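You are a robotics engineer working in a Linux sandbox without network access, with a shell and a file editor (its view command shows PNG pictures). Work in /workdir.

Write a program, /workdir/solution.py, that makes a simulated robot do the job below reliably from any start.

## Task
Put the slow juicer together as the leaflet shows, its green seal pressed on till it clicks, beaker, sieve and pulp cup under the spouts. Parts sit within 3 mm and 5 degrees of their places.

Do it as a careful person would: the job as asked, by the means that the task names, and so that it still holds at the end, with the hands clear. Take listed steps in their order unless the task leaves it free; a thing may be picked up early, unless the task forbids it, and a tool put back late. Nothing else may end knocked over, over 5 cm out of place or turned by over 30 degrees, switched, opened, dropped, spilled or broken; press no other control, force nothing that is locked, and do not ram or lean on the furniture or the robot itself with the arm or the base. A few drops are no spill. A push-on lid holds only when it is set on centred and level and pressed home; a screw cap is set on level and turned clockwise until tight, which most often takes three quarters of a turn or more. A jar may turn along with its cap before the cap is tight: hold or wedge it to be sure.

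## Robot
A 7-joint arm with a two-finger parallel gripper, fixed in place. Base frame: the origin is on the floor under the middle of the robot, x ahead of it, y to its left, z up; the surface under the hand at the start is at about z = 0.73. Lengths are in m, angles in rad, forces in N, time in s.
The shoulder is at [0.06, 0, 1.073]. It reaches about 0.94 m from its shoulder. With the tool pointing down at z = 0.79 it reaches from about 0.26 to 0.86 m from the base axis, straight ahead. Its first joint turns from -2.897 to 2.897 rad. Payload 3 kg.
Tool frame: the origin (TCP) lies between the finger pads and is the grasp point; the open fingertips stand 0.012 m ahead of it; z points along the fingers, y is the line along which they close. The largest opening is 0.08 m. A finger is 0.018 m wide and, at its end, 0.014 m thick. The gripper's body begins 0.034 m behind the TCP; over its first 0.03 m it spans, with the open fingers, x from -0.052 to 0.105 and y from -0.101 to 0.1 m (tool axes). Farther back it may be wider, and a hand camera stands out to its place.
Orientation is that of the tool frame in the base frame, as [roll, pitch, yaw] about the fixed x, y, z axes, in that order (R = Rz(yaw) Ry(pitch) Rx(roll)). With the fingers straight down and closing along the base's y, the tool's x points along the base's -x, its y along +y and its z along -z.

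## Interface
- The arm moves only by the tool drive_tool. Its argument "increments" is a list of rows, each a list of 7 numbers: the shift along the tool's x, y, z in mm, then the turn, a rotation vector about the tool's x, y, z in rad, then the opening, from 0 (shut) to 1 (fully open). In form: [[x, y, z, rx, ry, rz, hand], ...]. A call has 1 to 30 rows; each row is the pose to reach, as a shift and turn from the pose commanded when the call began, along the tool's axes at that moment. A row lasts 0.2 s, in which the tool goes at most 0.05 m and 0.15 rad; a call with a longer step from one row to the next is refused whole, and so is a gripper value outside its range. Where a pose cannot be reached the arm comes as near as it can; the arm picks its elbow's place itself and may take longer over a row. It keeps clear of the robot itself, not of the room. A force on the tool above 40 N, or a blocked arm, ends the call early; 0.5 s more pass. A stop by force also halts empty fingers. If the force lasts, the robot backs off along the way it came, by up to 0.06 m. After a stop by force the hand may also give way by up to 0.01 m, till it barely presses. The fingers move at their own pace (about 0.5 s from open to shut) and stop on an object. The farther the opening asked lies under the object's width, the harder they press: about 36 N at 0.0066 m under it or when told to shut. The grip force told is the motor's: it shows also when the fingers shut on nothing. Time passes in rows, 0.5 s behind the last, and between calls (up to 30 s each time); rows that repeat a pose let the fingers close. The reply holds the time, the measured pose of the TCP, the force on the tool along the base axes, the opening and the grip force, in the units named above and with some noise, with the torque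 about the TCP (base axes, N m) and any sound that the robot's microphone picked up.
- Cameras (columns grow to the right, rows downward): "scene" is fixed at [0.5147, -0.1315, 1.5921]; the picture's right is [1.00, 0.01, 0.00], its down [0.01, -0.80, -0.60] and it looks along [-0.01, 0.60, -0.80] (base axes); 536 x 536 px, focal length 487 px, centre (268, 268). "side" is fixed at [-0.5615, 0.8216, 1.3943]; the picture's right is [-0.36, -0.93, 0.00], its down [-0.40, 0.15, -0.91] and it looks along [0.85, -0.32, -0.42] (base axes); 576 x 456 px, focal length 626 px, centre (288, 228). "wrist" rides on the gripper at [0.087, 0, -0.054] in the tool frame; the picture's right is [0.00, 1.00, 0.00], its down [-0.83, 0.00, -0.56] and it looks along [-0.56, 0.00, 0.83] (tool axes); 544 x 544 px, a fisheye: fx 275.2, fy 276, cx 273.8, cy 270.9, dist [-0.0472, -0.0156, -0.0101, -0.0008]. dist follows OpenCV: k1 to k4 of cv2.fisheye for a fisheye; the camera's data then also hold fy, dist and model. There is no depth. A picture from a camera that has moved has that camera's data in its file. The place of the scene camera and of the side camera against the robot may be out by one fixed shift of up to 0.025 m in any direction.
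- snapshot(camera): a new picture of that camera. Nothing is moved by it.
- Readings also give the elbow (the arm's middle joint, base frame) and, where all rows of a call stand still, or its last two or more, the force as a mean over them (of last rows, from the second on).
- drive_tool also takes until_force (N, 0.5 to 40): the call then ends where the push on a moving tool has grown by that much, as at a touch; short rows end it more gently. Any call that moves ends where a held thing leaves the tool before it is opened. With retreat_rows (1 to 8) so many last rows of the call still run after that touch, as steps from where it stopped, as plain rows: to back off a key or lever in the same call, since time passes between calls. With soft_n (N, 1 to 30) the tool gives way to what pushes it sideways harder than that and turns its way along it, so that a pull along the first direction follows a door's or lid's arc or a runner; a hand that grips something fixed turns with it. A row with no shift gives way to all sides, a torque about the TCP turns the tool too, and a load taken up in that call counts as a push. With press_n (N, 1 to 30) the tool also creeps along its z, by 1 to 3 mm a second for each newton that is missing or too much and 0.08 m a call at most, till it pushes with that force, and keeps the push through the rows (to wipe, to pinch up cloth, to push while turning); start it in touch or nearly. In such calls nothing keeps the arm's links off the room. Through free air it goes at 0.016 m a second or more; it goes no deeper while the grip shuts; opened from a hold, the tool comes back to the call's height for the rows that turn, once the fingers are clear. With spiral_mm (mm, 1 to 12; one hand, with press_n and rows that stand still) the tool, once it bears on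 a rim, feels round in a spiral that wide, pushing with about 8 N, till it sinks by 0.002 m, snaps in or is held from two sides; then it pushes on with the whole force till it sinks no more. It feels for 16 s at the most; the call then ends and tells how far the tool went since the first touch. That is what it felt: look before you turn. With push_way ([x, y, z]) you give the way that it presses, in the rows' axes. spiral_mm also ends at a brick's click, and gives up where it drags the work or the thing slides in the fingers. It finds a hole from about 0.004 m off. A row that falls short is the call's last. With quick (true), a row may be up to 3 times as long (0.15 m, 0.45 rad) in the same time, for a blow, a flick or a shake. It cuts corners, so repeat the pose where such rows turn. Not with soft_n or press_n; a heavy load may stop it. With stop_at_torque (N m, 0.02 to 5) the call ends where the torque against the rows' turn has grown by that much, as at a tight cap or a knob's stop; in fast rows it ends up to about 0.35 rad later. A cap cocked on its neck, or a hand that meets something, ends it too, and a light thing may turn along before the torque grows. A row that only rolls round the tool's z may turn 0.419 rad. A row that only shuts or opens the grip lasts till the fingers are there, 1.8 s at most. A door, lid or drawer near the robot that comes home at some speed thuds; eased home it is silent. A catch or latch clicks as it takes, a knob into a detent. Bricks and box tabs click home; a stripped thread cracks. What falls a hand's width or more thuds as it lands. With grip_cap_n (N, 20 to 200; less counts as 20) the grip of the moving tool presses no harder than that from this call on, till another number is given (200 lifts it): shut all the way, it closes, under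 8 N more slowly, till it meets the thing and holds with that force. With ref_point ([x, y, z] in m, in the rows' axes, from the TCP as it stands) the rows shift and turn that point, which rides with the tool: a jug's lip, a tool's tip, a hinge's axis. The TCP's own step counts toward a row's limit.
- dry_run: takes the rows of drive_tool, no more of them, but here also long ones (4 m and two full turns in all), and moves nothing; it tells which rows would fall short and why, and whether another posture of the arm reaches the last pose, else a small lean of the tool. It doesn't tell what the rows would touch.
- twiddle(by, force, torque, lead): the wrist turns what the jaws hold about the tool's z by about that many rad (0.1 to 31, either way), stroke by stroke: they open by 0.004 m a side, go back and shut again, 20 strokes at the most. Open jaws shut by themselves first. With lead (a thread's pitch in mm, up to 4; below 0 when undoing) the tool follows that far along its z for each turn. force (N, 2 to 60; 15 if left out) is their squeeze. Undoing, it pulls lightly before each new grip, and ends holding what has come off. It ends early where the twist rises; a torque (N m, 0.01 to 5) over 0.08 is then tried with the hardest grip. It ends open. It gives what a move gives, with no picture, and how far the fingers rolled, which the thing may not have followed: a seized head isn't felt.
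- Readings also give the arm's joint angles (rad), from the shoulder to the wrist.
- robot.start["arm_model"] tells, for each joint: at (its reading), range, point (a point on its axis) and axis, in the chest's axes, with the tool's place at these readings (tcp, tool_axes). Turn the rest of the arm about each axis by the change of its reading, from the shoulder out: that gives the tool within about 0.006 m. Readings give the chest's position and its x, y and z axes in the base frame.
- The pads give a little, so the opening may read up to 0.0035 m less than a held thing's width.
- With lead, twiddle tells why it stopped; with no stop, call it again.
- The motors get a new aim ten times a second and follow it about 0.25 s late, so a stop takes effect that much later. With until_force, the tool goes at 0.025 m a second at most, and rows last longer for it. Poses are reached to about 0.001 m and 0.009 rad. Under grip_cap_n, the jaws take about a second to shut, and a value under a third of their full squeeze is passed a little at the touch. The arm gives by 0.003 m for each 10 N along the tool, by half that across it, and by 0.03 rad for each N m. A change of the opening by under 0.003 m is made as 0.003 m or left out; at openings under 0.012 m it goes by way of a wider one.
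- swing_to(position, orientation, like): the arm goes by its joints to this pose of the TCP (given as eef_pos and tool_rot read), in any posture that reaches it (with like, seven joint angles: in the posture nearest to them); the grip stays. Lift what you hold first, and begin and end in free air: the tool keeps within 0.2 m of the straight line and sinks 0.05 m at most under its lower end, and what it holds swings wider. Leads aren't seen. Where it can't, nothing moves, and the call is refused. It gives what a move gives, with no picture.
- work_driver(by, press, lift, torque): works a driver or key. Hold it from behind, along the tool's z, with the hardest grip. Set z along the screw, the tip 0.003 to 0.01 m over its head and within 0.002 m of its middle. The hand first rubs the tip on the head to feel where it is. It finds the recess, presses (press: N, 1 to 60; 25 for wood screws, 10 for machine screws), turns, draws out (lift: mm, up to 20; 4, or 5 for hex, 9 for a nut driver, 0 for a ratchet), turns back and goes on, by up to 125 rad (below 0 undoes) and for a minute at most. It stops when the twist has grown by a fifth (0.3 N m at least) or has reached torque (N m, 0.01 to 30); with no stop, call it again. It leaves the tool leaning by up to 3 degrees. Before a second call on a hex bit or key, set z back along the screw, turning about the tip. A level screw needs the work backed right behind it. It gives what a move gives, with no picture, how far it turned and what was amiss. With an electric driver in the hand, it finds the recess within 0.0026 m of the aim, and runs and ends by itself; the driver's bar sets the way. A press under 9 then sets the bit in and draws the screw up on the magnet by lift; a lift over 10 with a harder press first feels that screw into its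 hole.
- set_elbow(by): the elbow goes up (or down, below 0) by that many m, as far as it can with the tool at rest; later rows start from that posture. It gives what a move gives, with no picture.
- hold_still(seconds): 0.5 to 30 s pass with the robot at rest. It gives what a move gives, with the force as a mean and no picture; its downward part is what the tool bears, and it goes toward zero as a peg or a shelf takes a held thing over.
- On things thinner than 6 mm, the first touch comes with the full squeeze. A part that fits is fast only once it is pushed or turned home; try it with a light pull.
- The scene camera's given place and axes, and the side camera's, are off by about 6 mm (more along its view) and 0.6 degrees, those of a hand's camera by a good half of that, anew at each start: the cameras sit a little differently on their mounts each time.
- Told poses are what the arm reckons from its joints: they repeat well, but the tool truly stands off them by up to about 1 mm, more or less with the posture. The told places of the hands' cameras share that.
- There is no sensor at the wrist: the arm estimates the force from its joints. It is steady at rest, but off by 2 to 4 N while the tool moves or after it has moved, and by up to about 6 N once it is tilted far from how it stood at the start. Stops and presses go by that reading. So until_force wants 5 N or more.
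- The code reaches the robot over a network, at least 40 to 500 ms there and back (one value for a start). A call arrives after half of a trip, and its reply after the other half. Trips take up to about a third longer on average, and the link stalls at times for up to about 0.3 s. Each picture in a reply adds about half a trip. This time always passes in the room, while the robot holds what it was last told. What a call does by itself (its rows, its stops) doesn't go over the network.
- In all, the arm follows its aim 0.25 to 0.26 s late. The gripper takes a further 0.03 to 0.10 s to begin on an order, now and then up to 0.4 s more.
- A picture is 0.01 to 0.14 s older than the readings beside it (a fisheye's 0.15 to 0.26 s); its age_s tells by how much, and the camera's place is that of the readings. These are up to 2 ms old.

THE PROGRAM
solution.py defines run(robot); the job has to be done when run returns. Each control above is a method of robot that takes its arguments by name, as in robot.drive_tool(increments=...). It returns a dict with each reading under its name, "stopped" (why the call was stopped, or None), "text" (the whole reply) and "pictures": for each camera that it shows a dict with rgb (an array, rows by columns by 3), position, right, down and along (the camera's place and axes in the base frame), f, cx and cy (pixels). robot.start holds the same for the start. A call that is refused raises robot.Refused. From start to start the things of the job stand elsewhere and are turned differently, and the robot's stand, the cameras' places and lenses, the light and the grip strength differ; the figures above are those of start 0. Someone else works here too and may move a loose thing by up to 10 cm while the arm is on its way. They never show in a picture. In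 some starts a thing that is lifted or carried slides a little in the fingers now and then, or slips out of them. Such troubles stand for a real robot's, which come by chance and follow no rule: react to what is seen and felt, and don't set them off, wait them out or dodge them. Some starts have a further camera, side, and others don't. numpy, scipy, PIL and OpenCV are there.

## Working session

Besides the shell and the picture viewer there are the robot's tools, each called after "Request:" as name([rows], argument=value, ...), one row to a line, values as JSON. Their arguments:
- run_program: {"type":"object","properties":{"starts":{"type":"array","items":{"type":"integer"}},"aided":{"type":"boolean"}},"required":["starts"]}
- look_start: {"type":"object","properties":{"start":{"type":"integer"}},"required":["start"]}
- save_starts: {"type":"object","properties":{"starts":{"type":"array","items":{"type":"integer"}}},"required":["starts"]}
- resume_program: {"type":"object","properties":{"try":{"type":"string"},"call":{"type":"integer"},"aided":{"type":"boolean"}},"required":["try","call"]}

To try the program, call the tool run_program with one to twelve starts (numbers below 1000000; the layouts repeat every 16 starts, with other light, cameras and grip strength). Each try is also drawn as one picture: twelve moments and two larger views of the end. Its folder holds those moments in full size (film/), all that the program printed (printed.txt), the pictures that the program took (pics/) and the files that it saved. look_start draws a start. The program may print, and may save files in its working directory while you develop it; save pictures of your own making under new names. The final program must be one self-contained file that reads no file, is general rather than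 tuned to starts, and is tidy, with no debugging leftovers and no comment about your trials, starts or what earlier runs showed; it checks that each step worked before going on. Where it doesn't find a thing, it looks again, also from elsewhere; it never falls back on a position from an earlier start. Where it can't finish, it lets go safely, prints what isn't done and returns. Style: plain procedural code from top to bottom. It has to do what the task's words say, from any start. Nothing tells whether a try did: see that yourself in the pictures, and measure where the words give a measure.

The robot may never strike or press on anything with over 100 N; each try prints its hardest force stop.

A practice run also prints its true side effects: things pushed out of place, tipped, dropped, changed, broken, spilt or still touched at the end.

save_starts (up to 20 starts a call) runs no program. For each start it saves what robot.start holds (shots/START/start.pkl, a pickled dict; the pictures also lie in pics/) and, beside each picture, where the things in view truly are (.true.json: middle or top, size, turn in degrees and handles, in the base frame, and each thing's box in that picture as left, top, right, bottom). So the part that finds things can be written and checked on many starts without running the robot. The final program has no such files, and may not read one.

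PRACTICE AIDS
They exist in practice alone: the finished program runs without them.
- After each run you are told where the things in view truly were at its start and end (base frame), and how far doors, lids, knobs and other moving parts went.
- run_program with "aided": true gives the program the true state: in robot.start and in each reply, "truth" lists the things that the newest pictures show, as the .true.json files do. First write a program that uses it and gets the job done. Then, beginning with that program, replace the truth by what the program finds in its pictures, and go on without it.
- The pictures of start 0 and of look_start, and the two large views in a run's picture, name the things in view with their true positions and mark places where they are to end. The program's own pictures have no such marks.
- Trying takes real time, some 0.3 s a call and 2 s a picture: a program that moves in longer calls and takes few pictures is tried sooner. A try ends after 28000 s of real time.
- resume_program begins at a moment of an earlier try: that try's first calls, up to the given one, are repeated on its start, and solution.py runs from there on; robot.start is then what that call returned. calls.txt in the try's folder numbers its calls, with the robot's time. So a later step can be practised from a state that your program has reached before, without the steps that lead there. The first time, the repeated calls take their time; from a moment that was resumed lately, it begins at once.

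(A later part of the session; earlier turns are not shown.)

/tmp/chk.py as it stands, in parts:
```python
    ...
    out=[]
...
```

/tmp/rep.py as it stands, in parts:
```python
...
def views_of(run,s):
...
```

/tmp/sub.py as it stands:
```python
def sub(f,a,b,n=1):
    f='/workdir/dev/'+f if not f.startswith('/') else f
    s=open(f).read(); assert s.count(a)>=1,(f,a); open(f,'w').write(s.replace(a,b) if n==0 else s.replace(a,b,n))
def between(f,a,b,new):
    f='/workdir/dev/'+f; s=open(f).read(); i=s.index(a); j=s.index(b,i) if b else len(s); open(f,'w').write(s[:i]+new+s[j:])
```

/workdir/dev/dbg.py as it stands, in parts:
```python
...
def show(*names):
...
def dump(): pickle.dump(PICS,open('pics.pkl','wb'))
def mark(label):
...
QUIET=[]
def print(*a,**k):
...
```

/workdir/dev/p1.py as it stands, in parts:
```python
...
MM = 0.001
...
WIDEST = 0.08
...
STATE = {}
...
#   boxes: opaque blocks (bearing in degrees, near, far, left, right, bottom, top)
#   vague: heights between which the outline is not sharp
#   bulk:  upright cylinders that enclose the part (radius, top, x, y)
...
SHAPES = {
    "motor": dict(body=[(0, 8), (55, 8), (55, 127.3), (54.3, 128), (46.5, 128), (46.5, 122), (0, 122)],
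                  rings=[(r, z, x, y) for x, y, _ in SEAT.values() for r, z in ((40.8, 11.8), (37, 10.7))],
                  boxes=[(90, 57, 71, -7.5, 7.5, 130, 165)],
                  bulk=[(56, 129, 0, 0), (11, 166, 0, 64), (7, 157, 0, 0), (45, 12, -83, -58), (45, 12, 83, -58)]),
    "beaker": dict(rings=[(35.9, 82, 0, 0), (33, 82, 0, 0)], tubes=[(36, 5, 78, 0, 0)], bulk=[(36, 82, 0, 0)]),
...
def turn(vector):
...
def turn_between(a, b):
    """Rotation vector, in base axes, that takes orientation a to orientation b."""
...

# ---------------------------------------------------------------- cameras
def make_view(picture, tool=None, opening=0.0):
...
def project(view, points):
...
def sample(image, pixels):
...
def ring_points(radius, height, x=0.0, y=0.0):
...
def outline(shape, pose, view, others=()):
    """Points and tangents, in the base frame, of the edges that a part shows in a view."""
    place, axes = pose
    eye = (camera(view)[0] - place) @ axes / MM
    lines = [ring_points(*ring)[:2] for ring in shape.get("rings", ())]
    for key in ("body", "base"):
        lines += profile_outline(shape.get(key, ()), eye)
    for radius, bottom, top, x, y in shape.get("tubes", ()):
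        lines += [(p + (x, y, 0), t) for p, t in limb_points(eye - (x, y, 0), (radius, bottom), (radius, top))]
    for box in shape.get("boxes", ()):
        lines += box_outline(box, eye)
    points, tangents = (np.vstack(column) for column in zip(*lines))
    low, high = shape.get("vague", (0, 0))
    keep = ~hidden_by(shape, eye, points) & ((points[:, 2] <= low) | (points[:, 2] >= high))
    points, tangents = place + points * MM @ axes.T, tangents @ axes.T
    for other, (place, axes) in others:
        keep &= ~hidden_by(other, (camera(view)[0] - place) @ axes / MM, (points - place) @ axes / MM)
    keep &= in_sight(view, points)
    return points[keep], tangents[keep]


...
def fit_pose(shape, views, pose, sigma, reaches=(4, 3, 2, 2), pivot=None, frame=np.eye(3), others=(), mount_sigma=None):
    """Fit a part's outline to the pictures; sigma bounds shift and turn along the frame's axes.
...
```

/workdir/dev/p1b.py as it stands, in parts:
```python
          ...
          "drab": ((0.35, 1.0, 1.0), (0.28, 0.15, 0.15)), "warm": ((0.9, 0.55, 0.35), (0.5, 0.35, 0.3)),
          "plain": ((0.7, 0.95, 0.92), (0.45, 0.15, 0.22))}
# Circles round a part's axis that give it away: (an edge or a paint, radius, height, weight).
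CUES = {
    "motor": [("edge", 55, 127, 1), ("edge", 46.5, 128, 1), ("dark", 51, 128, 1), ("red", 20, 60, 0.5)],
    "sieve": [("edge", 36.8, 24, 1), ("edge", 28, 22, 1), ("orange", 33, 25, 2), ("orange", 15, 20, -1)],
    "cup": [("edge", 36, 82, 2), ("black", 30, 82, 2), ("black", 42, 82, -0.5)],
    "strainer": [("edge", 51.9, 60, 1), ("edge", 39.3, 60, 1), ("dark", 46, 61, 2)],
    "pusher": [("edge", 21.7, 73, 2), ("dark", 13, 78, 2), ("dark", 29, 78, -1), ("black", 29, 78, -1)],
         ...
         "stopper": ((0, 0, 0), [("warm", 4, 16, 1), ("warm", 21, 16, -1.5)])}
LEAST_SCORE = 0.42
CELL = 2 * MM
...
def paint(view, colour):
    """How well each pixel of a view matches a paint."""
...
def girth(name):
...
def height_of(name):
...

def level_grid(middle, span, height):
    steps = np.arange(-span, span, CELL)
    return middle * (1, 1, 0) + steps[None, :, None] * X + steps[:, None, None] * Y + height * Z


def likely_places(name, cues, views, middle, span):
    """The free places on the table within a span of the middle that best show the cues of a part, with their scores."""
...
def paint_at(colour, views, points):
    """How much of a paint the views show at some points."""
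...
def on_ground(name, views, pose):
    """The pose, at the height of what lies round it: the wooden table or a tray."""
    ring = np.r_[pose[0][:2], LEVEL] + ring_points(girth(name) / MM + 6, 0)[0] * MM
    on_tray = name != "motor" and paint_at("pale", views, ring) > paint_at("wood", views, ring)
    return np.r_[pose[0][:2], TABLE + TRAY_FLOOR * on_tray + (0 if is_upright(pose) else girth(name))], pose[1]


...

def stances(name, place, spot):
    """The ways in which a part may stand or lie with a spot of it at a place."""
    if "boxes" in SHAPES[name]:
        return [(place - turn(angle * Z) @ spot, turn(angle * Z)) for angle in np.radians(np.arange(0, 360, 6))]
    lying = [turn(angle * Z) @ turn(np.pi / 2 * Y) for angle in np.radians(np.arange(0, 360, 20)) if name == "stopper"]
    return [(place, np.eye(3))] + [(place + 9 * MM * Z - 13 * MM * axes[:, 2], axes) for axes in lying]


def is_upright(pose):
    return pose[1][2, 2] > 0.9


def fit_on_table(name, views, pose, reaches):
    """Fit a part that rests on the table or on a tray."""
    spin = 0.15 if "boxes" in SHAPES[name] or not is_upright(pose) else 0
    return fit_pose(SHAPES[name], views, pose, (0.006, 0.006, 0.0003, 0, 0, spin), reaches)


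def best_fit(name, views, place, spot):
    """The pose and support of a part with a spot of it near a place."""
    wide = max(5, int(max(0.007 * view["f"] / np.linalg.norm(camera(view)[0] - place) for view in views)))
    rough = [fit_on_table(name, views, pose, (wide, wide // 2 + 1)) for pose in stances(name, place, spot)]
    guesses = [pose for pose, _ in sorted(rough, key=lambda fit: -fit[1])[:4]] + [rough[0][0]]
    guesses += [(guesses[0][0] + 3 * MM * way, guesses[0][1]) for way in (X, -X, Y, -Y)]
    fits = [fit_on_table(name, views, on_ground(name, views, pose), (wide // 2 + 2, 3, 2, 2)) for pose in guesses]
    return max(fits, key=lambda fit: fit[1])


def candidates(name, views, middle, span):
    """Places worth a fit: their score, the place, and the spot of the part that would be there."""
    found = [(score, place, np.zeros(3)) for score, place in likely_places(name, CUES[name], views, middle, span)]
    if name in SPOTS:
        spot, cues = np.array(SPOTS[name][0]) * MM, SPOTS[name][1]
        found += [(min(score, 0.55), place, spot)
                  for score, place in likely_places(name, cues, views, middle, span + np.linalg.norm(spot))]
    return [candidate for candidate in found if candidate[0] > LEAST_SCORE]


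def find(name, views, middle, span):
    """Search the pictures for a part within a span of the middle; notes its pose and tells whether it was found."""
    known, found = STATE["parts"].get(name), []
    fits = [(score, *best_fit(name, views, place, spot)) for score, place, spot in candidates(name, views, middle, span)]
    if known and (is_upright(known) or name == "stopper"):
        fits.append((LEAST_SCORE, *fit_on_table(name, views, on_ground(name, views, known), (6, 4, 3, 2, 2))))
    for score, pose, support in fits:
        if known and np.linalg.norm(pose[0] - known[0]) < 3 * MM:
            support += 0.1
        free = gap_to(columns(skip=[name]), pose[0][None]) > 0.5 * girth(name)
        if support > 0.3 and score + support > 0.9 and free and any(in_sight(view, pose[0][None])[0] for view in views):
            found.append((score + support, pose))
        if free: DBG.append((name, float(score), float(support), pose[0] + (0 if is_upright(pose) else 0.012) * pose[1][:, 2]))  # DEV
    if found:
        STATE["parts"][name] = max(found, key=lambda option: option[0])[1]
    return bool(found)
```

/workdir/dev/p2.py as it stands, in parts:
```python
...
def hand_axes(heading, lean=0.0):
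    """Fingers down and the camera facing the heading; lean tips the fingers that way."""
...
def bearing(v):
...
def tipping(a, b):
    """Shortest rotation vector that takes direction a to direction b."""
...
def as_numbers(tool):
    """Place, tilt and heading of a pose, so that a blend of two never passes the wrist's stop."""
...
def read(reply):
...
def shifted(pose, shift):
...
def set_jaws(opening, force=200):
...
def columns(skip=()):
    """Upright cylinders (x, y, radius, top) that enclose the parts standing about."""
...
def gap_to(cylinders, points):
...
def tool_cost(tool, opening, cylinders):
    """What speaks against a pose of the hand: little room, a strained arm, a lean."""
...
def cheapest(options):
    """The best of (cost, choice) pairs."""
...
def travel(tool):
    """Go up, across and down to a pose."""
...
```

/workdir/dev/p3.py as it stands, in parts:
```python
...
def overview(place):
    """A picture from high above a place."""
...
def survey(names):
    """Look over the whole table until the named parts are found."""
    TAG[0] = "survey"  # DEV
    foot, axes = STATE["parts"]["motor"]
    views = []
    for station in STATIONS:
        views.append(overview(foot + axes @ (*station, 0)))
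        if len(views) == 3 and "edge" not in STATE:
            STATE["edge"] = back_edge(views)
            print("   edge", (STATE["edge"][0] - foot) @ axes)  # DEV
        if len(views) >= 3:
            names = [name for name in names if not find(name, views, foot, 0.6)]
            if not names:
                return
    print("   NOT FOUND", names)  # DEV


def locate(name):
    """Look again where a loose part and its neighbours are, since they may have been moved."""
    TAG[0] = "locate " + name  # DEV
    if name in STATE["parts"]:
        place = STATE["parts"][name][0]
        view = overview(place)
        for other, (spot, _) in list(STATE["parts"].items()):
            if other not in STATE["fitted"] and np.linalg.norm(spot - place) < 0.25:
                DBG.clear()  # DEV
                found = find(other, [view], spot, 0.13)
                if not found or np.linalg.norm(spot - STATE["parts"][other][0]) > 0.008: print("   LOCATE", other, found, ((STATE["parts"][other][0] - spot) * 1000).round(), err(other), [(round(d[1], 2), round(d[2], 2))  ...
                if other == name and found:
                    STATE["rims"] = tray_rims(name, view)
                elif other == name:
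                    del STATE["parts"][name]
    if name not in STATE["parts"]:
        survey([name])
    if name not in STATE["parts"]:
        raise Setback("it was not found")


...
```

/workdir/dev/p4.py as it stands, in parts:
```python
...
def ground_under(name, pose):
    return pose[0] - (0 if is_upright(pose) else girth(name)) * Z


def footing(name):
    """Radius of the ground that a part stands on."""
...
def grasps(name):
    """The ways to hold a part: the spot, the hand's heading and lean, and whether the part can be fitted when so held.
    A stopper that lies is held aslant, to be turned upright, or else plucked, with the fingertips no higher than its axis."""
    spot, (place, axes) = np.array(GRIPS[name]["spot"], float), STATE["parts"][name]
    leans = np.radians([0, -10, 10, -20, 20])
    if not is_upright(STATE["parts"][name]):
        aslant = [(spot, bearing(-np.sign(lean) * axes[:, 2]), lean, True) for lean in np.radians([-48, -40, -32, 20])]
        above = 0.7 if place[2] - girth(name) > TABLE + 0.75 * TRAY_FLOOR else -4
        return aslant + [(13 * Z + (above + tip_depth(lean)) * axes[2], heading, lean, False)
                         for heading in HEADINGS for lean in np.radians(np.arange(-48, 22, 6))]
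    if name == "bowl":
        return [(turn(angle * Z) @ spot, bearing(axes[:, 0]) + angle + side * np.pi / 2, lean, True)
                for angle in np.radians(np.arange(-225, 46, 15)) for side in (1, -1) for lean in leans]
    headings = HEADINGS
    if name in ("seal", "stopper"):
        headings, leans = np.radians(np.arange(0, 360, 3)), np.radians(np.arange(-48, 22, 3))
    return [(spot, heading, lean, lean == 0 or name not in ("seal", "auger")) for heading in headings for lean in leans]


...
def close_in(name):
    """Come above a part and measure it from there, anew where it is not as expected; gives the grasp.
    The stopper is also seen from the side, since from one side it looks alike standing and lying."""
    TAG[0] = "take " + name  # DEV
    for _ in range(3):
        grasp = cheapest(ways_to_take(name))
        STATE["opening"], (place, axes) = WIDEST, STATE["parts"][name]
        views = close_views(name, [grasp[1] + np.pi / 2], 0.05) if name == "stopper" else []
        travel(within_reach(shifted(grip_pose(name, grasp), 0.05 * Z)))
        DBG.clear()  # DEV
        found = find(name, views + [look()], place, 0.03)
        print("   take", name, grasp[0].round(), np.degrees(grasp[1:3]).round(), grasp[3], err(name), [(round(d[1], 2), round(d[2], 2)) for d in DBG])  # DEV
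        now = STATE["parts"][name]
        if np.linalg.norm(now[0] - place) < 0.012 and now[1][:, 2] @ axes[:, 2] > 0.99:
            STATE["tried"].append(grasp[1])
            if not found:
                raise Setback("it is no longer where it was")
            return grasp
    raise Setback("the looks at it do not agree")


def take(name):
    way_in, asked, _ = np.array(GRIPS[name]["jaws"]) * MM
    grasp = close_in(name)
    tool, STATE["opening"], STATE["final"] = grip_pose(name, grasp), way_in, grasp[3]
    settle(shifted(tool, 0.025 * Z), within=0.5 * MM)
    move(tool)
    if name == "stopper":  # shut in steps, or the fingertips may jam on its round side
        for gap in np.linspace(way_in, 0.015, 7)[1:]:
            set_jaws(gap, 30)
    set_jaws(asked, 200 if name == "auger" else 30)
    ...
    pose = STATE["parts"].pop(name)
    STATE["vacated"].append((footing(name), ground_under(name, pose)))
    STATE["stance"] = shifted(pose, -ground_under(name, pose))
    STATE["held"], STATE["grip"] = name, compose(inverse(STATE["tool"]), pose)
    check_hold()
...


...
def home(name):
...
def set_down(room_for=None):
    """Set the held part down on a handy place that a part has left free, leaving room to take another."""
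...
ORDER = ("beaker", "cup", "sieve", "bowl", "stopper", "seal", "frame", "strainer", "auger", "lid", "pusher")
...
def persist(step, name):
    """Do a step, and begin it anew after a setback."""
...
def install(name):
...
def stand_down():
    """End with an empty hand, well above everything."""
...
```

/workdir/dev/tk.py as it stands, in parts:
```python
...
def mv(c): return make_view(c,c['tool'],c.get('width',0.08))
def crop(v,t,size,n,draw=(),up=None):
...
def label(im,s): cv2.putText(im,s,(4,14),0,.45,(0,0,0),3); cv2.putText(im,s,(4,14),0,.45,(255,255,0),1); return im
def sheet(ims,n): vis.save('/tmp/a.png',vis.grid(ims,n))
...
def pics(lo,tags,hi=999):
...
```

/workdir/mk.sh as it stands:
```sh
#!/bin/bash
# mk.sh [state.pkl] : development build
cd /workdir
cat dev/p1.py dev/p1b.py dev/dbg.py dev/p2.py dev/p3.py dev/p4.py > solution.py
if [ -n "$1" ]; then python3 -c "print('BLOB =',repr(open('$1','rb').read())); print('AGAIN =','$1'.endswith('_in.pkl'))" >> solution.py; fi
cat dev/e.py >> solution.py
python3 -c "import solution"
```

```bash
cd /workdir; python3 - <<'P'
exec(open('/tmp/rep.py').read())
for s,m in ((418,(392.1,392.1)),(420,(498.18,427.5))):
    vs=views_of('080',s); ks=sorted(vs); f=np.r_[np.array(m)+9.7,730]*MM; true=(f,turn(-np.pi/4*Z))
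    use=[k for k in ks if 8<k<56]
    STATE.update(mount=np.zeros(6),parts={},held=None)
    pose,sup=fit_pose(SHAPES['motor'],[vs[k] for k in use],true,(0.01,0.01,0.0003,0,0,0.1),(12,9,6,4,3,2,2,2),mount_sigma=(.005,.005,.005,.01,.01,.01))
    print(s,(pose[0]-f)*1000,np.degrees(turn_between(true[1],pose[1]))[2],sup)
    STATE['parts']['motor']=pose; STATE['parts']['beaker']=home('beaker')
    for k in ks:
        if k>60 and np.linalg.norm((vs[k]['tool'][0]-home('beaker')[0])[:2])<0.04 and vs[k]['tool'][0][2]<1.02:
            out=[]
            for n in ('beaker','sieve'):
                p,su=fit_pose(SHAPES[n],[vs[k]],home(n),(0.002,0.002,0.0003,0,0,0),(6,4,3,2,2),others=[(SHAPES['motor'],pose)]); out.append(f"{n} {((p[0]-home(n)[0])*1000).round(1)} {su:.2f}")
            print('  ',k,((vs[k]['tool'][0]-home('beaker')[0])*1000).round(1),*out)
vs=views_of('080',426)
for k in sorted(vs):
    if 430<k<590: print(k,vs[k]['tool'][0],np.degrees(as_numbers(vs[k]['tool'])[3:]).round())
sheet([label(cv2.resize(vs[k]['rgb'],(408,408)),str(k)) for k in (403,417,438,450,558,562,573,585)],4)
P
awk '$1>=492 && $1<=525' runs/080_start426/calls.txt | tr '\n' ';'
```

```text
418 [-0.77  0.71 -0.2 ] 0.03355429120283456 0.7562286124741735
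   87 [ 0.4 -1.  98.1] beaker [-0.3  0.5  0. ] 0.26 sieve [ 2.   0.2 -0. ] 0.14
   105 [ -0.6   0.2 122.1] beaker [-1.5 -0.1 -0.1] 0.71 sieve [-0.3  0.2 -0. ] 0.21
   158 [ -0.3  -1.4 123.9] beaker [-1.7 -0.  -0. ] 0.44 sieve [-0.7  0.5 -0.1] 0.23
   175 [ -1.    0.1 131.6] beaker [-2.4  0.2 -0. ] 0.33 sieve [-1.4 -0.1  0. ] 0.76
   287 [ 19.5  -2.9 190.1] beaker [-2.6 -0.1 -0. ] 0.27 sieve [-1.6 -0.1  0. ] 0.73
   308 [ 19.7  -3.8 263.3] beaker [-0.6  2.3 -0. ] 0.32 sieve [-1.3 -0.6  0.1] 0.74
   313 [ 20.3  -3.2 262.8] beaker [-1.3 -3.6  0. ] 0.31 sieve [-2.   0.2  0. ] 0.75
   327 [ 19.4  -3.1 262.8] beaker [-1.7  3.  -0. ] 0.27 sieve [-1.6 -0.7  0.1] 0.70
   332 [ 20.9  -2.8 262.7] beaker [-1.2 -1.9 -0. ] 0.30 sieve [-2.   0.1  0. ] 0.71
420 [-0.18 -1.31 -0.11] 0.03774698507134639 0.7691672372741908
   88 [ 0.3  0.8 97.9] beaker [ 0.8 -0.2 -0. ] 0.28 sieve [0.5 0.7 0. ] 0.13
   106 [  0.2  -0.8 121.8] beaker [ 0.5 -1.2 -0.1] 0.78 sieve [ 1.6 -0.6  0. ] 0.15
   171 [  1.7  -0.1 124. ] beaker [ 0.4 -1.  -0. ] 0.51 sieve [ 1.5 -0.6  0. ] 0.23
   187 [ -0.2  -1.3 131.8] beaker [-0.2 -1.  -0. ] 0.42 sieve [ 0.8 -1.4  0.1] 0.86
   252 [ 19.6  -3.8 189.8] beaker [-3.2 -1.8 -0.1] 0.40 sieve [ 0.7 -1.7  0. ] 0.83
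   266 [ 20.7  -3.7 262.3] beaker [-0.7  0.1 -0. ] 0.35 sieve [ 1.  -1.7  0.1] 0.77
   271 [ 19.9  -3.7 262.6] beaker [ 0.2 -2.4 -0. ] 0.38 sieve [ 0.8 -1.4  0. ] 0.73
   285 [ 21.1  -2.8 262.8] beaker [-0.8  1.5  0. ] 0.47 sieve [ 1.1 -1.5  0.1] 0.76
   290 [ 20.6  -3.4 262.7] beaker [ 0.2 -3.7 -0. ] 0.37 sieve [ 1.1 -1.5  0. ] 0.75
438 [0.52 0.36 1.03] [ 0.  0. -0. 95.]
450 [0.71 0.14 1.08] [-3. 15.  0. 11.]
454 [0.71 0.14 0.86] [ 0.  0. -0. 50.]
465 [0.49 0.37 1.01] [ 0.  0. -0. 85.]
487 [0.5  0.37 1.  ] [ -0.   0.   0. 135.]
491 [0.51 0.37 1.  ] [-0.  0.  0. 45.]
495 [0.51 0.37 0.97] [ -0.  -0.   0. 135.]
499 [0.51 0.37 0.97] [-0.  0.  0. 45.]
503 [0.21 0.48 1.08] [-14.   6.   0.  66.]
507 [0.21 0.48 0.84] [-0. -0.  0. 50.]
516 [0.51 0.37 1.  ] [-0. -0.  0. 45.]
526 [0.51 0.37 0.96] [-0. -0.  0. 46.]
530 [0.39 0.54 1.08] [-12.   9.   0.  54.]
534 [0.39 0.54 0.85] [ 0. -0.  0. 50.]
543 [0.51 0.37 1.01] [-0.  0.  0. 46.]
554 [0.51 0.37 0.96] [-0.  0.  0. 46.]
558 [0.72 0.25 1.08] [-5. 14.  0. 19.]
562 [0.74 0.26 0.86] [-0. -0.  0. 50.]
573 [0.71 0.27 1.08] [-5. 14.  0. 21.]
577 [0.3  0.53 1.08] [-13.   7.   0.  61.]
581 [0.49 0.35 1.08] [-9. 12.  0. 35.]
585 [0.67 0.16 1.08] [-4. 15.  0. 14.]
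589 [0.68 0.03 1.08] [-1. 15.  0.  2.]
492 1086.0 s drive_tool;493 1091.8 s drive_tool;494 1095.2 s drive_tool;495 1097.4 s drive_tool;496 1101.2 s drive_tool;497 1102.6 s drive_tool;498 1104.4 s drive_tool;499 1105.6 s drive_tool;500 1105.9 s snapshot;501 1109.4 s drive_tool;502 1111.5 s drive_tool;503 1112.7 s drive_tool;504 1113.0 s snapshot;505 1118.2 s drive_tool;506 1120.2 s drive_tool;507 1121.4 s drive_tool;508 1121.7 s snapshot;509 1124.4 s drive_tool;510 1126.8 s drive_tool;511 1129.2 s drive_tool;512 1131.8 s drive_tool;513 1134.0 s drive_tool;514 1137.6 s drive_tool;515 1139.8 s drive_tool;516 1141.2 s drive_tool;517 1142.4 s drive_tool;518 1142.7 s snapshot;519 1146.5 s drive_tool;520 1148.0 s drive_tool;521 1149.2 s drive_tool;522 1149.5 s snapshot;523 1152.0 s drive_tool;524 1153.4 s drive_tool;525 1154.6 s drive_tool;
```

View /tmp/a.png

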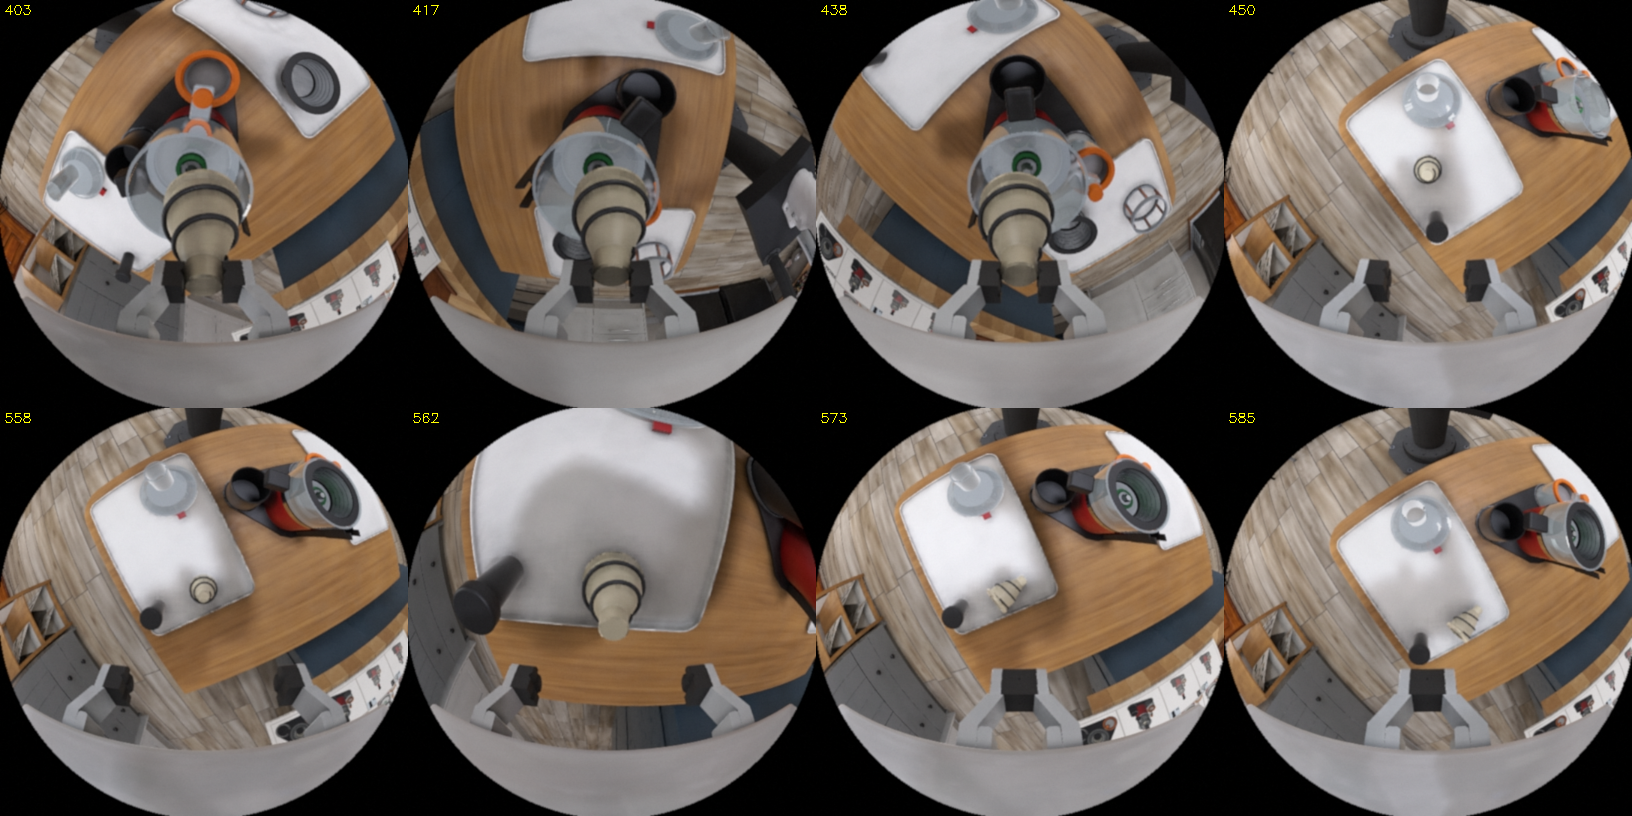

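```bash
cd /workdir; cp dev/p4.py /tmp/p4_v3.py; cp dev/p1b.py /tmp/p1b_v3.py; cp dev/p3.py /tmp/p3_v3.py; python3 - <<'P'
exec(open('/tmp/rep.py').read())
# tones of auger and pusher over many lightings
out={'auger':[],'pusher':[]}
for r,c in pics(73,['locate auger','locate pusher']):
    v=mv(c); paint(v,'pale'); n=c['name'].split()[1]
    if n not in c['parts']: continue
    p=c['parts'][n][0]+ (ring_points(17,45)[0] if n=='auger' else ring_points(10,77)[0])*MM
    t=np.median(sample(v['tones'],project(v,p)[None])[0],0)
    g=np.median(sample(v['tones'],project(v,c['parts'][n][0]+ring_points(48,0)[0]*MM)[None])[0],0)
    print(r,n,t,g)
vs=views_of('080',426)
for k in (573,585):
    v=vs[k]; paint(v,'pale'); STATE['mount']=np.zeros(6)
    p=np.array([0.738,0.264,0.765])+ring_points(8,0)[0]*MM
    print(k,np.median(sample(v['tones'],project(v,p)[None])[0],0))
P
```

```text
073_212 auger [0.63 0.96 0.84] [0.88 0.99 0.96]
073_212 auger [0.6  0.96 0.85] [0.88 0.99 0.96]
073_212 pusher [0.19 1.   0.99] [0.7  0.99 0.95]
073_213 auger [0.46 0.97 0.88] [0.76 1.   0.99]
073_213 auger [0.6  0.96 0.88] [0.82 1.   1.  ]
073_213 pusher [0.27 1.   1.01] [0.78 0.99 0.99]
073_214 auger [0.6  0.96 0.85] [0.76 0.98 0.96]
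073_214 auger [0.78 0.97 0.87] [0.83 0.99 0.98]
073_214 pusher [0.31 1.02 1.08] [0.81 0.99 0.99]
073_215 auger [0.55 1.   0.95] [0.86 1.03 1.06]
073_215 auger [0.67 0.97 0.9 ] [0.8 1.  1. ]
073_215 pusher [0.21 1.01 1.06] [0.73 1.   1.  ]
073_216 auger [0.59 0.98 0.87] [0.87 1.01 0.98]
073_216 auger [0.73 0.98 0.86] [0.96 1.01 0.97]
073_216 pusher [0.23 1.02 1.  ] [0.81 1.01 0.97]
073_217 auger [0.45 0.99 0.89] [0.71 0.99 0.99]
073_217 auger [0.62 0.97 0.89] [0.77 1.   1.  ]
073_217 pusher [0.2  1.   1.04] [0.74 0.99 1.  ]
073_218 auger [0.61 0.96 0.86] [0.76 1.   0.97]
073_218 auger [0.64 0.97 0.87] [0.8  1.   0.99]
073_218 pusher [0.19 1.01 1.02] [0.68 1.   0.99]
073_220 auger [0.61 0.93 0.82] [0.89 0.96 0.94]
073_220 auger [0.63 0.93 0.82] [0.9  0.97 0.94]
073_220 pusher [0.24 0.94 0.88] [0.84 0.94 0.87]
073_226 auger [0.55 0.96 0.87] [0.85 0.99 0.98]
073_226 auger [0.64 0.96 0.87] [0.87 1.   0.98]
073_226 pusher [0.33 1.02 1.04] [0.97 1.01 1.  ]
073_227 auger [0.65 0.94 0.83] [0.82 0.97 0.94]
073_227 auger [0.63 0.93 0.81] [0.74 0.97 0.94]
073_227 pusher [0.2  0.97 0.96] [0.73 0.97 0.94]
573 [0.63 0.95 0.84]
585 [0.77 0.95 0.86]
```

```bash
cd /workdir; python3 - <<'P'
exec(open('/tmp/sub.py').read())
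sub('p1.py','''    low, high = shape.get("vague", (0, 0))
''','''    low, high = shape.get("vague", (0, 0)) if is_upright(pose) else (0, 0)
''')
sub('p1.py','''#   vague: heights between which the outline is not sharp''','''#   vague: heights between which the outline is not sharp, seen from above''')
sub('p1b.py','''def is_upright(pose):
    return pose[1][2, 2] > 0.9


''','')
sub('p1.py','''# ---------------------------------------------------------------- cameras''','''def is_upright(pose):
    return pose[1][2, 2] > 0.9


# ---------------------------------------------------------------- cameras''')
sub('p1b.py','''          "plain": ((0.7, 0.95, 0.92), (0.45, 0.15, 0.22))}''','''          "plain": ((0.7, 0.95, 0.92), (0.45, 0.15, 0.22)), "cream": ((0.65, 0.955, 0.85), (0.25, 0.07, 0.08))}''')
sub('p1b.py','''LEAST_SCORE = 0.42''','''# Cues of the tall parts once they have fallen over.
FALLEN = {"auger": [("cream", 9, 30, 1), ("cream", 55, 20, -1)], "pusher": [("dark", 7, 30, 1), ("dark", 55, 20, -1)]}
# How a part lies: the height of its foot's middle, how far along it its cues show (mm), and the rise of its axis (degrees).
LYING = {"stopper": (9, 13, 0), "auger": (29.3, 28, -12), "pusher": (16.9, 42, 4)}
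LEAST_SCORE = 0.42''')
sub('p1b.py','''def level_grid(''','''def foot_height(name, pose):
    return 0 if is_upright(pose) else LYING[name][0] * MM


def level_grid(''')
sub('p1b.py','''TRAY_FLOOR * on_tray + (0 if is_upright(pose) else girth(name))]''','''TRAY_FLOOR * on_tray + foot_height(name, pose)]''')
between('p1b.py','def stances(','def fit_on_table(','''def stances(name, place, spot, fallen):
    """The ways in which a part may stand or lie with a spot of it at a place."""
    if "boxes" in SHAPES[name]:
        return [(place - turn(angle * Z) @ spot, turn(angle * Z)) for angle in np.radians(np.arange(0, 360, 6))]
    poses = [] if fallen else [(place, np.eye(3))]
    if fallen or name == "stopper":
        height, along, rise = LYING[name]
        for spin in (turn(angle * Z) for angle in np.radians(np.arange(0, 360, 20))):
            poses.append((place + spin @ (-along, 0, height) * MM, spin @ turn(np.radians(90 - rise) * Y)))
    return poses


''')
sub('p1b.py','def best_fit(name, views, place, spot):','def best_fit(name, views, place, spot, fallen):')
sub('p1b.py','for pose in stances(name, place, spot)]','for pose in stances(name, place, spot, fallen)]')
sub('p1b.py','def candidates(name, views, middle, span):','def candidates(name, views, middle, span, fallen):')
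sub('p1b.py','''    found = [(score, place, np.zeros(3)) for score, place in likely_places(name, CUES[name], views, middle, span)]''','''    cues = FALLEN[name] if fallen else CUES[name]
    found = [(score, place, np.zeros(3)) for score, place in likely_places(name, cues, views, middle, span)]''')
sub('p1b.py','def find(name, views, middle, span):','def find(name, views, middle, span, fallen=False):')
sub('p1b.py','''    fits = [(score, *best_fit(name, views, place, spot)) for score, place, spot in candidates(name, views, middle, span)]
    if known and (is_upright(known) or name == "stopper"):''','''    if known and name in FALLEN and not is_upright(known):
        fallen, span = True, span + LYING[name][1] * MM
    fits = [(score, *best_fit(name, views, place, spot, fallen))
            for score, place, spot in candidates(name, views, middle, span, fallen)]
    if known and (is_upright(known) or name in LYING):''')
sub('p3.py','''    print("   NOT FOUND", names)  # DEV
''','''    for name in names:
        if name in FALLEN:
            DBG.clear()  # DEV
            find(name, views, foot, 0.6, fallen=True)
            print("   FALLEN", name, [(round(d[1], 2), round(d[2], 2), d[3].round(3)) for d in DBG]); show(name)  # DEV
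    print("   NOT FOUND", names)  # DEV
''')
sub('p4.py','''    return pose[0] - (0 if is_upright(pose) else girth(name)) * Z''','''    return pose[0] - foot_height(name, pose) * Z''')
sub('p4.py','''    A stopper that lies is held aslant, to be turned upright, or else plucked, with the fingertips no higher than its axis."""''','''    A part that lies is held aslant, to be turned upright. The stopper may instead be plucked, the fingertips below its axis."""''')
sub('p4.py','''    if not is_upright(STATE["parts"][name]):
        aslant''','''    if name in FALLEN and not is_upright(STATE["parts"][name]):
        return [((height_of(name) / MM + 1) * Z, bearing(axes[:, 2]), lean, False) for lean in np.radians([-48, -44])]
    if not is_upright(STATE["parts"][name]):
        aslant''')
sub('p4.py','''    STATE["vacated"].append((footing(name), ground_under(name, pose)))
    STATE["stance"] = shifted(pose, -ground_under(name, pose))
''','''    if name in FALLEN and not is_upright(pose):
        STATE["stance"] = np.zeros(3), turn(tipping(pose[1][:, 2], Z)) @ pose[1]
    else:
        STATE["stance"] = shifted(pose, -ground_under(name, pose))
        STATE["vacated"].append((footing(name), ground_under(name, pose)))
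''')
sub('p4.py','''if name == "stopper" else []
        travel(within''','''if name == "stopper" or axes[2, 2] < 0.9 else []
        travel(within''')
P
cat > /tmp/t.py <<'P'
exec(open('/tmp/rep.py').read())
import time
vs=views_of('080',426); ks=sorted(vs); f=np.r_[498.18+9.7,356.76+9.7,730]*MM; true=(f,turn(-np.pi/4*Z))
STATE.update(mount=np.zeros(6),parts={},held=None)
pose,sup=fit_pose(SHAPES['motor'],[vs[k] for k in ks if 8<k<56],true,(0.01,0.01,0.0003,0,0,0.1),(12,9,6,4,3,2,2,2),mount_sigma=(.005,.005,.005,.01,.01,.01))
STATE['parts']['motor']=pose
for n in ORDER[:8]: STATE['parts'][n]=home(n)
STATE['parts']['lid']=np.array([.566,.119,.734]),true[1]; STATE['parts']['pusher']=np.array([.813,.177,.734]),np.eye(3)
ims=[]
for use in ([577,581,585,589,593,597,602],[573],[585]):
    STATE['parts'].pop('auger',None); DBG.clear(); t=time.time()
    print(find('auger',[vs[k] for k in use],f,0.6,fallen=True),[(round(d[1],2),round(d[2],2),d[3].round(3).tolist()) for d in DBG],time.time()-t)
    if 'auger' in STATE['parts']:
        p=STATE['parts']['auger']; print((p[0]+.0375*p[1][:,2])*1000,np.degrees(bearing(p[1][:,2])))
        ims+=[crop(vs[k],p[0]+.035*p[1][:,2],0.14,300,[(SHAPES['auger'],p)]) for k in (573,585,593)]
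STATE['parts'].pop('pusher'); DBG.clear()
print('pusher',find('pusher',[vs[k] for k in [577,581,585,589,593,597,602]],f,0.6,fallen=True),[(round(d[1],2),round(d[2],2),d[3].round(3).tolist()) for d in DBG])
sheet(ims,3)
P
python3 /tmp/t.py
```

```text
True [(0.78, 0.33, [0.76, 0.255, 0.761]), (0.7, 0.32, [0.729, 0.249, 0.761]), (0.66, 0.55, [0.243, 0.086, 0.761])] 5.237435817718506
[221.8   72.62 755.51] -148.60739575301903
True [(0.78, 0.67, [0.328, 0.184, 0.757]), (0.73, 0.5, [0.372, 0.085, 0.761]), (0.71, 0.42, [0.758, 0.25, 0.761])] 0.8778393268585205
[736.99 262.54 755.49] 149.23531556177403
True [(0.79, 0.44, [0.76, 0.251, 0.761]), (0.75, 0.42, [0.323, 0.184, 0.757]), (0.74, 0.42, [0.733, 0.23, 0.761])] 0.8423025608062744
[737.81 263.17 755.51] 151.96452147778538
pusher False [(0.92, 0.3, [0.843, 0.204, 0.752])]
```

View /tmp/a.png

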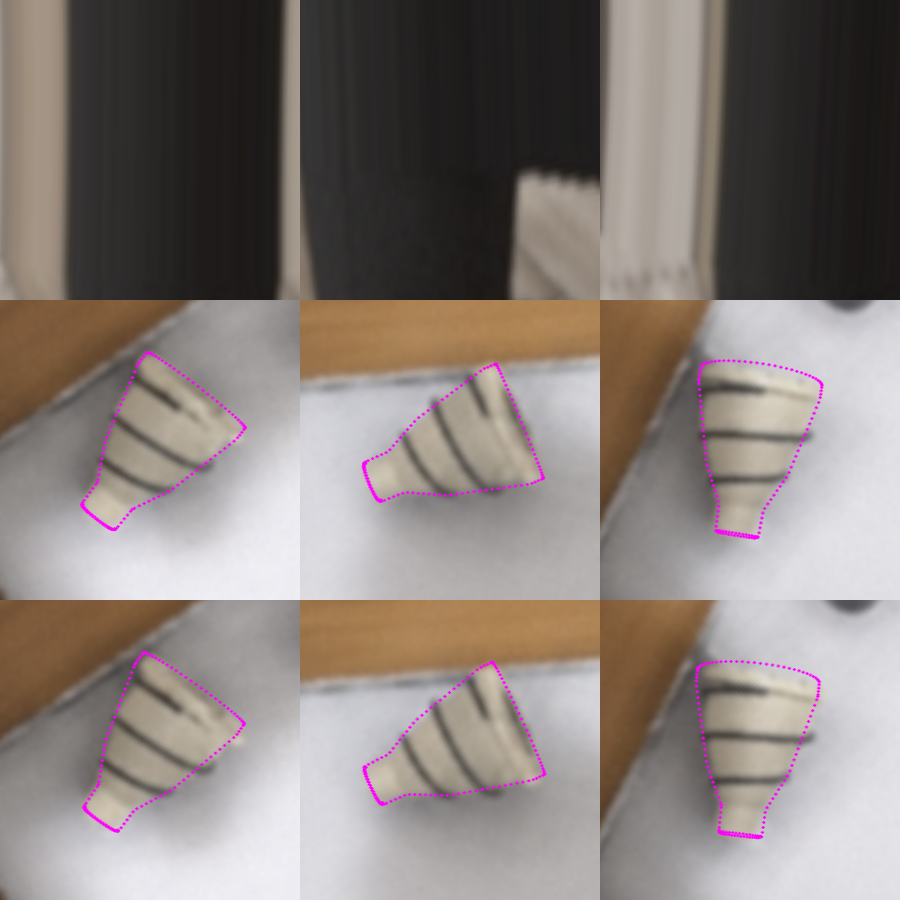

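```bash
cd /workdir; python3 - <<'P'
exec(open('/tmp/sub.py').read())
between('p3.py','''    for name in names:
        if name in FALLEN:''','''    print("   NOT FOUND"''','')
sub('p3.py','''                found = find(other, [view], spot, 0.13)
''','''                found = find(other, [view], spot, 0.13) or other in FALLEN and find(other, [view], spot, 0.2, fallen=True)
''')
sub('p1b.py','''        free = gap_to(''','''        if fallen:
            inside = pose[0] + np.vstack([ring_points(8, z)[0] for z in range(5, 70, 5)]) * MM @ pose[1].T
            DBG.append((name, -1.0, float(paint_at(FALLEN[name][0][0], views, inside)), pose[0]))  # DEV
            support *= paint_at(FALLEN[name][0][0], views, inside) > 0.4
        free = gap_to(''')
P
cat > dev/e.py <<'P'


def topple(name, way):
    take(name)
    ground = STATE["vacated"][-1][1]
    if name == 'auger': ground = ground + 0.035 * np.array([1, 1, 0])
    tools = []
    for h in way + np.radians([0, 20, -20, 40, -40, 60, -60, 90, -90, 120, -120, 180]):
        axes = hand_axes(h, np.radians(-48))
        t = ground + 0.026 * Z - axes @ STATE["grip"][0], axes
        tools.append((tool_cost(t, 0.06, columns()) + 0.01 * len(tools), t))
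    travel(cheapest(tools))
    STATE['held'] = None; set_jaws(0.08); rise()
    STATE['parts'][name] = ground, np.eye(3)
    overview(ground); show(name)


def run(robot):
    QUIET.append(open('log.txt','w'))
    STATE.update(robot=robot, mount=np.zeros(6), parts={}, rims=np.zeros((0, 4)), vacated=[], fitted=["motor"], tried=[],
                 held=None, clicks=0, opening=WIDEST)
    read(robot.start)
    rng = np.random.default_rng(int(robot.start['pictures']['wrist']['rgb'].sum()))
    try:
        persist(find_motor, "motor")
        persist(survey, [name for name in CUES if name in ORDER])
        for name in ('beaker', 'cup', 'sieve'):
            install(name)
        for name in ('auger', 'pusher'):
            try:
                locate(name); topple(name, rng.uniform(0, 6.28)); mark('toppled_' + name)
                persist(fetch, name); show(name); builtins.print('UP', name, STATE['final'], STATE['reply']['time'])
                set_down()
            except Setback as e:
                print(traceback.format_exc()); builtins.print('FAILED', name, repr(e)); stand_down()
    finally:
        dump()
    raise RuntimeError('practice build')
P
sed -i 's/^for use in .*/for use in ([573],[585],[589],[593],[581]):/; s/,f,0.6,fallen=True/,np.array([.742,.257,.76]),0.2,fallen=True/' /tmp/t.py; sed -i 's/\[577,581,585,589,593,597,602\]/[573]/' /tmp/t.py; python3 /tmp/t.py; ./mk.sh
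```

```text
True [(-1.0, 0.99, [0.769, 0.244, 0.763]), (0.71, 0.42, [0.758, 0.25, 0.761]), (-1.0, 0.85, [0.721, 0.305, 0.763]), (0.59, 0.35, [0.723, 0.294, 0.761]), (-1.0, 0.83, [0.754, 0.203, 0.763]), (0.59, 0.39, [0.755, 0.215, 0.761])] 0.6932528018951416
[736.97 262.63 755.5 ] 149.35844373239703
True [(-1.0, 0.97, [0.77, 0.246, 0.763]), (0.79, 0.46, [0.76, 0.251, 0.761]), (-1.0, 0.9, [0.727, 0.22, 0.763]), (0.72, 0.42, [0.733, 0.23, 0.761]), (-1.0, 0.67, [0.702, 0.242, 0.763]), (0.63, 0.38, [0.71, 0.251, 0.761])] 0.6678652763366699
[737.74 263.01 755.51] 151.62629408745235
True [(-1.0, 0.68, [0.713, 0.233, 0.763]), (0.75, 0.38, [0.721, 0.242, 0.761]), (-1.0, 0.57, [0.782, 0.295, 0.763]), (0.66, 0.44, [0.775, 0.285, 0.761]), (-1.0, 0.6, [0.779, 0.222, 0.763]), (0.63, 0.42, [0.772, 0.231, 0.761])] 0.6617975234985352
[738.69 259.16 755.5 ] 44.83822999931024
True [(-1.0, 0.87, [0.744, 0.294, 0.763]), (0.82, 0.41, [0.745, 0.282, 0.761]), (-1.0, 0.79, [0.798, 0.251, 0.763]), (0.71, 0.39, [0.787, 0.255, 0.761]), (-1.0, 0.92, [0.697, 0.278, 0.763]), (0.62, 0.37, [0.709, 0.275, 0.761])] 0.644585132598877
[745.06 257.37 755.5 ] -88.93423028561736
True [(-1.0, 0.88, [0.72, 0.244, 0.763]), (0.81, 0.52, [0.731, 0.247, 0.761]), (-1.0, 0.83, [0.77, 0.297, 0.763]), (0.79, 0.58, [0.765, 0.287, 0.761]), (-1.0, 0.67, [0.723, 0.304, 0.763]), (0.76, 0.43, [0.725, 0.292, 0.761])] 0.6383302211761475
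[754.65 255.25 755.51] 18.50392823369598
pusher True [(-1.0, 0.64, [0.775, 0.178, 0.751]), (0.95, 0.39, [0.786, 0.176, 0.752]), (-1.0, 0.9, [0.801, 0.189, 0.751]), (0.95, 0.32, [0.81, 0.181, 0.752]), (-1.0, 0.55, [0.889, 0.195, 0.747]), (0.93, 0.32, [0.878, 0.19, 0.748])]
```

Request:
run_program(starts=[500,505], aided=true)

```text
start 500: the program crashed; ended at 648 s after 352 calls; force stops 0; side effects: none; picture: runs/082_start500/film.png
truly, at the start (base frame, m): juicer motor middle [0.498, 0.427, 0.812], turned -45.0 degrees; juicer bowl middle [0.217, 0.556, 0.774], turned -45.0 degrees; wiper frame middle [0.278, 0.677, 0.762], turned -45.0 degrees; juicer strainer middle [0.393, 0.611, 0.765], turned -45.0 degrees; auger middle [0.651, 0.091, 0.771], turned -45.0 degrees; chute lid middle [0.57, 0.194, 0.781], turned -45.0 degrees; fruit pusher middle [0.813, 0.247, 0.773], turned -45.0 degrees; spout stopper middle [0.252, 0.428, 0.745], turned -93.0 degrees; juice beaker middle [0.639, 0.295, 0.775], turned -45.0 degrees; pulp cup middle [0.703, 0.161, 0.775], turned -140.0 degrees; froth sieve middle [0.742, 0.328, 0.747], turned -45.0 degrees; green seal middle [0.438, 0.783, 0.734], turned -138.0 degrees
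truly, at the end (base frame, m): juicer motor middle [0.439, 0.374, 0.812], turned -45.0 degrees; juicer bowl middle [0.217, 0.556, 0.774], turned -45.0 degrees; wiper frame middle [0.278, 0.677, 0.762], turned -45.0 degrees; juicer strainer middle [0.393, 0.611, 0.765], turned -45.0 degrees; auger middle [0.648, 0.05, 0.76], turned 38.0 degrees; chute lid middle [0.57, 0.194, 0.781], turned -45.0 degrees; fruit pusher middle [0.804, 0.269, 0.754], turned 31.0 degrees; spout stopper middle [0.252, 0.428, 0.745], turned -93.0 degrees; juice beaker middle [0.35, 0.401, 0.779], turned -80.0 degrees; pulp cup middle [0.466, 0.283, 0.779], turned -95.0 degrees; froth sieve middle [0.351, 0.402, 0.817], turned -10.0 degrees; green seal middle [0.438, 0.783, 0.734], turned -138.0 degrees
FAILED auger Setback('too many setbacks with the auger')
FAILED pusher Setback('too many setbacks with the pusher')
Traceback (most recent call last):
  File "solution.py", line 1566, in run
    raise RuntimeError('practice build')
RuntimeError: practice build

start 505: the program crashed; ended at 705 s after 352 calls; force stops 0; side effects: sj auger on the floor; picture: runs/082_start505/film.png
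truly, at the start (base frame, m): juicer motor middle [0.569, 0.286, 0.812], turned -45.0 degrees; juicer bowl middle [0.288, 0.415, 0.774], turned -45.0 degrees; wiper frame middle [0.349, 0.535, 0.762], turned -45.0 degrees; juicer strainer middle [0.464, 0.47, 0.765], turned -45.0 degrees; auger middle [0.718, -0.07, 0.771], turned 5.0 degrees; chute lid middle [0.641, 0.053, 0.781], turned -45.0 degrees; fruit pusher middle [0.884, 0.106, 0.773], turned -45.0 degrees; spout stopper middle [0.324, 0.3, 0.745], turned -76.0 degrees; juice beaker middle [0.709, 0.153, 0.775], turned -45.0 degrees; pulp cup middle [0.78, 0.069, 0.775], turned -45.0 degrees; froth sieve middle [0.813, 0.187, 0.747], turned -45.0 degrees; green seal middle [0.435, 0.612, 0.738], turned -152.0 degrees
truly, at the end (base frame, m): juicer motor middle [0.569, 0.286, 0.812], turned -45.0 degrees; juicer bowl middle [0.288, 0.415, 0.774], turned -45.0 degrees; wiper frame middle [0.349, 0.535, 0.762], turned -45.0 degrees; juicer strainer middle [0.464, 0.47, 0.765], turned -45.0 degrees; auger middle [0.678, -0.203, 0.022], turned 26.0 degrees; chute lid middle [0.642, 0.053, 0.781], turned -45.0 degrees; fruit pusher middle [0.791, 0.152, 0.754], turned 127.0 degrees; spout stopper middle [0.324, 0.3, 0.745], turned -76.0 degrees; juice beaker middle [0.479, 0.314, 0.779], turned -80.0 degrees; pulp cup middle [0.596, 0.197, 0.779], turned 0.0 degrees; froth sieve middle [0.479, 0.314, 0.817], turned -30.0 degrees; green seal middle [0.435, 0.612, 0.738], turned -152.0 degrees; right draining tray middle [0.745, 0.083, 0.736], turned -45.0 degrees
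FAILED auger Setback('too many setbacks with the auger')
FAILED pusher Setback('too many setbacks with the pusher')
Traceback (most recent call last):
  File "solution.py", line 1566, in run
    raise RuntimeError('practice build')
RuntimeError: practice build
```

```bash
cd /workdir; for r in runs/081*; do echo $r; sed -n '/MARK sieve /,$p' $r/log.txt | cut -c1-230; done
```

```text
runs/081*sed: can't read runs/081*/log.txt: No such file or directory
```

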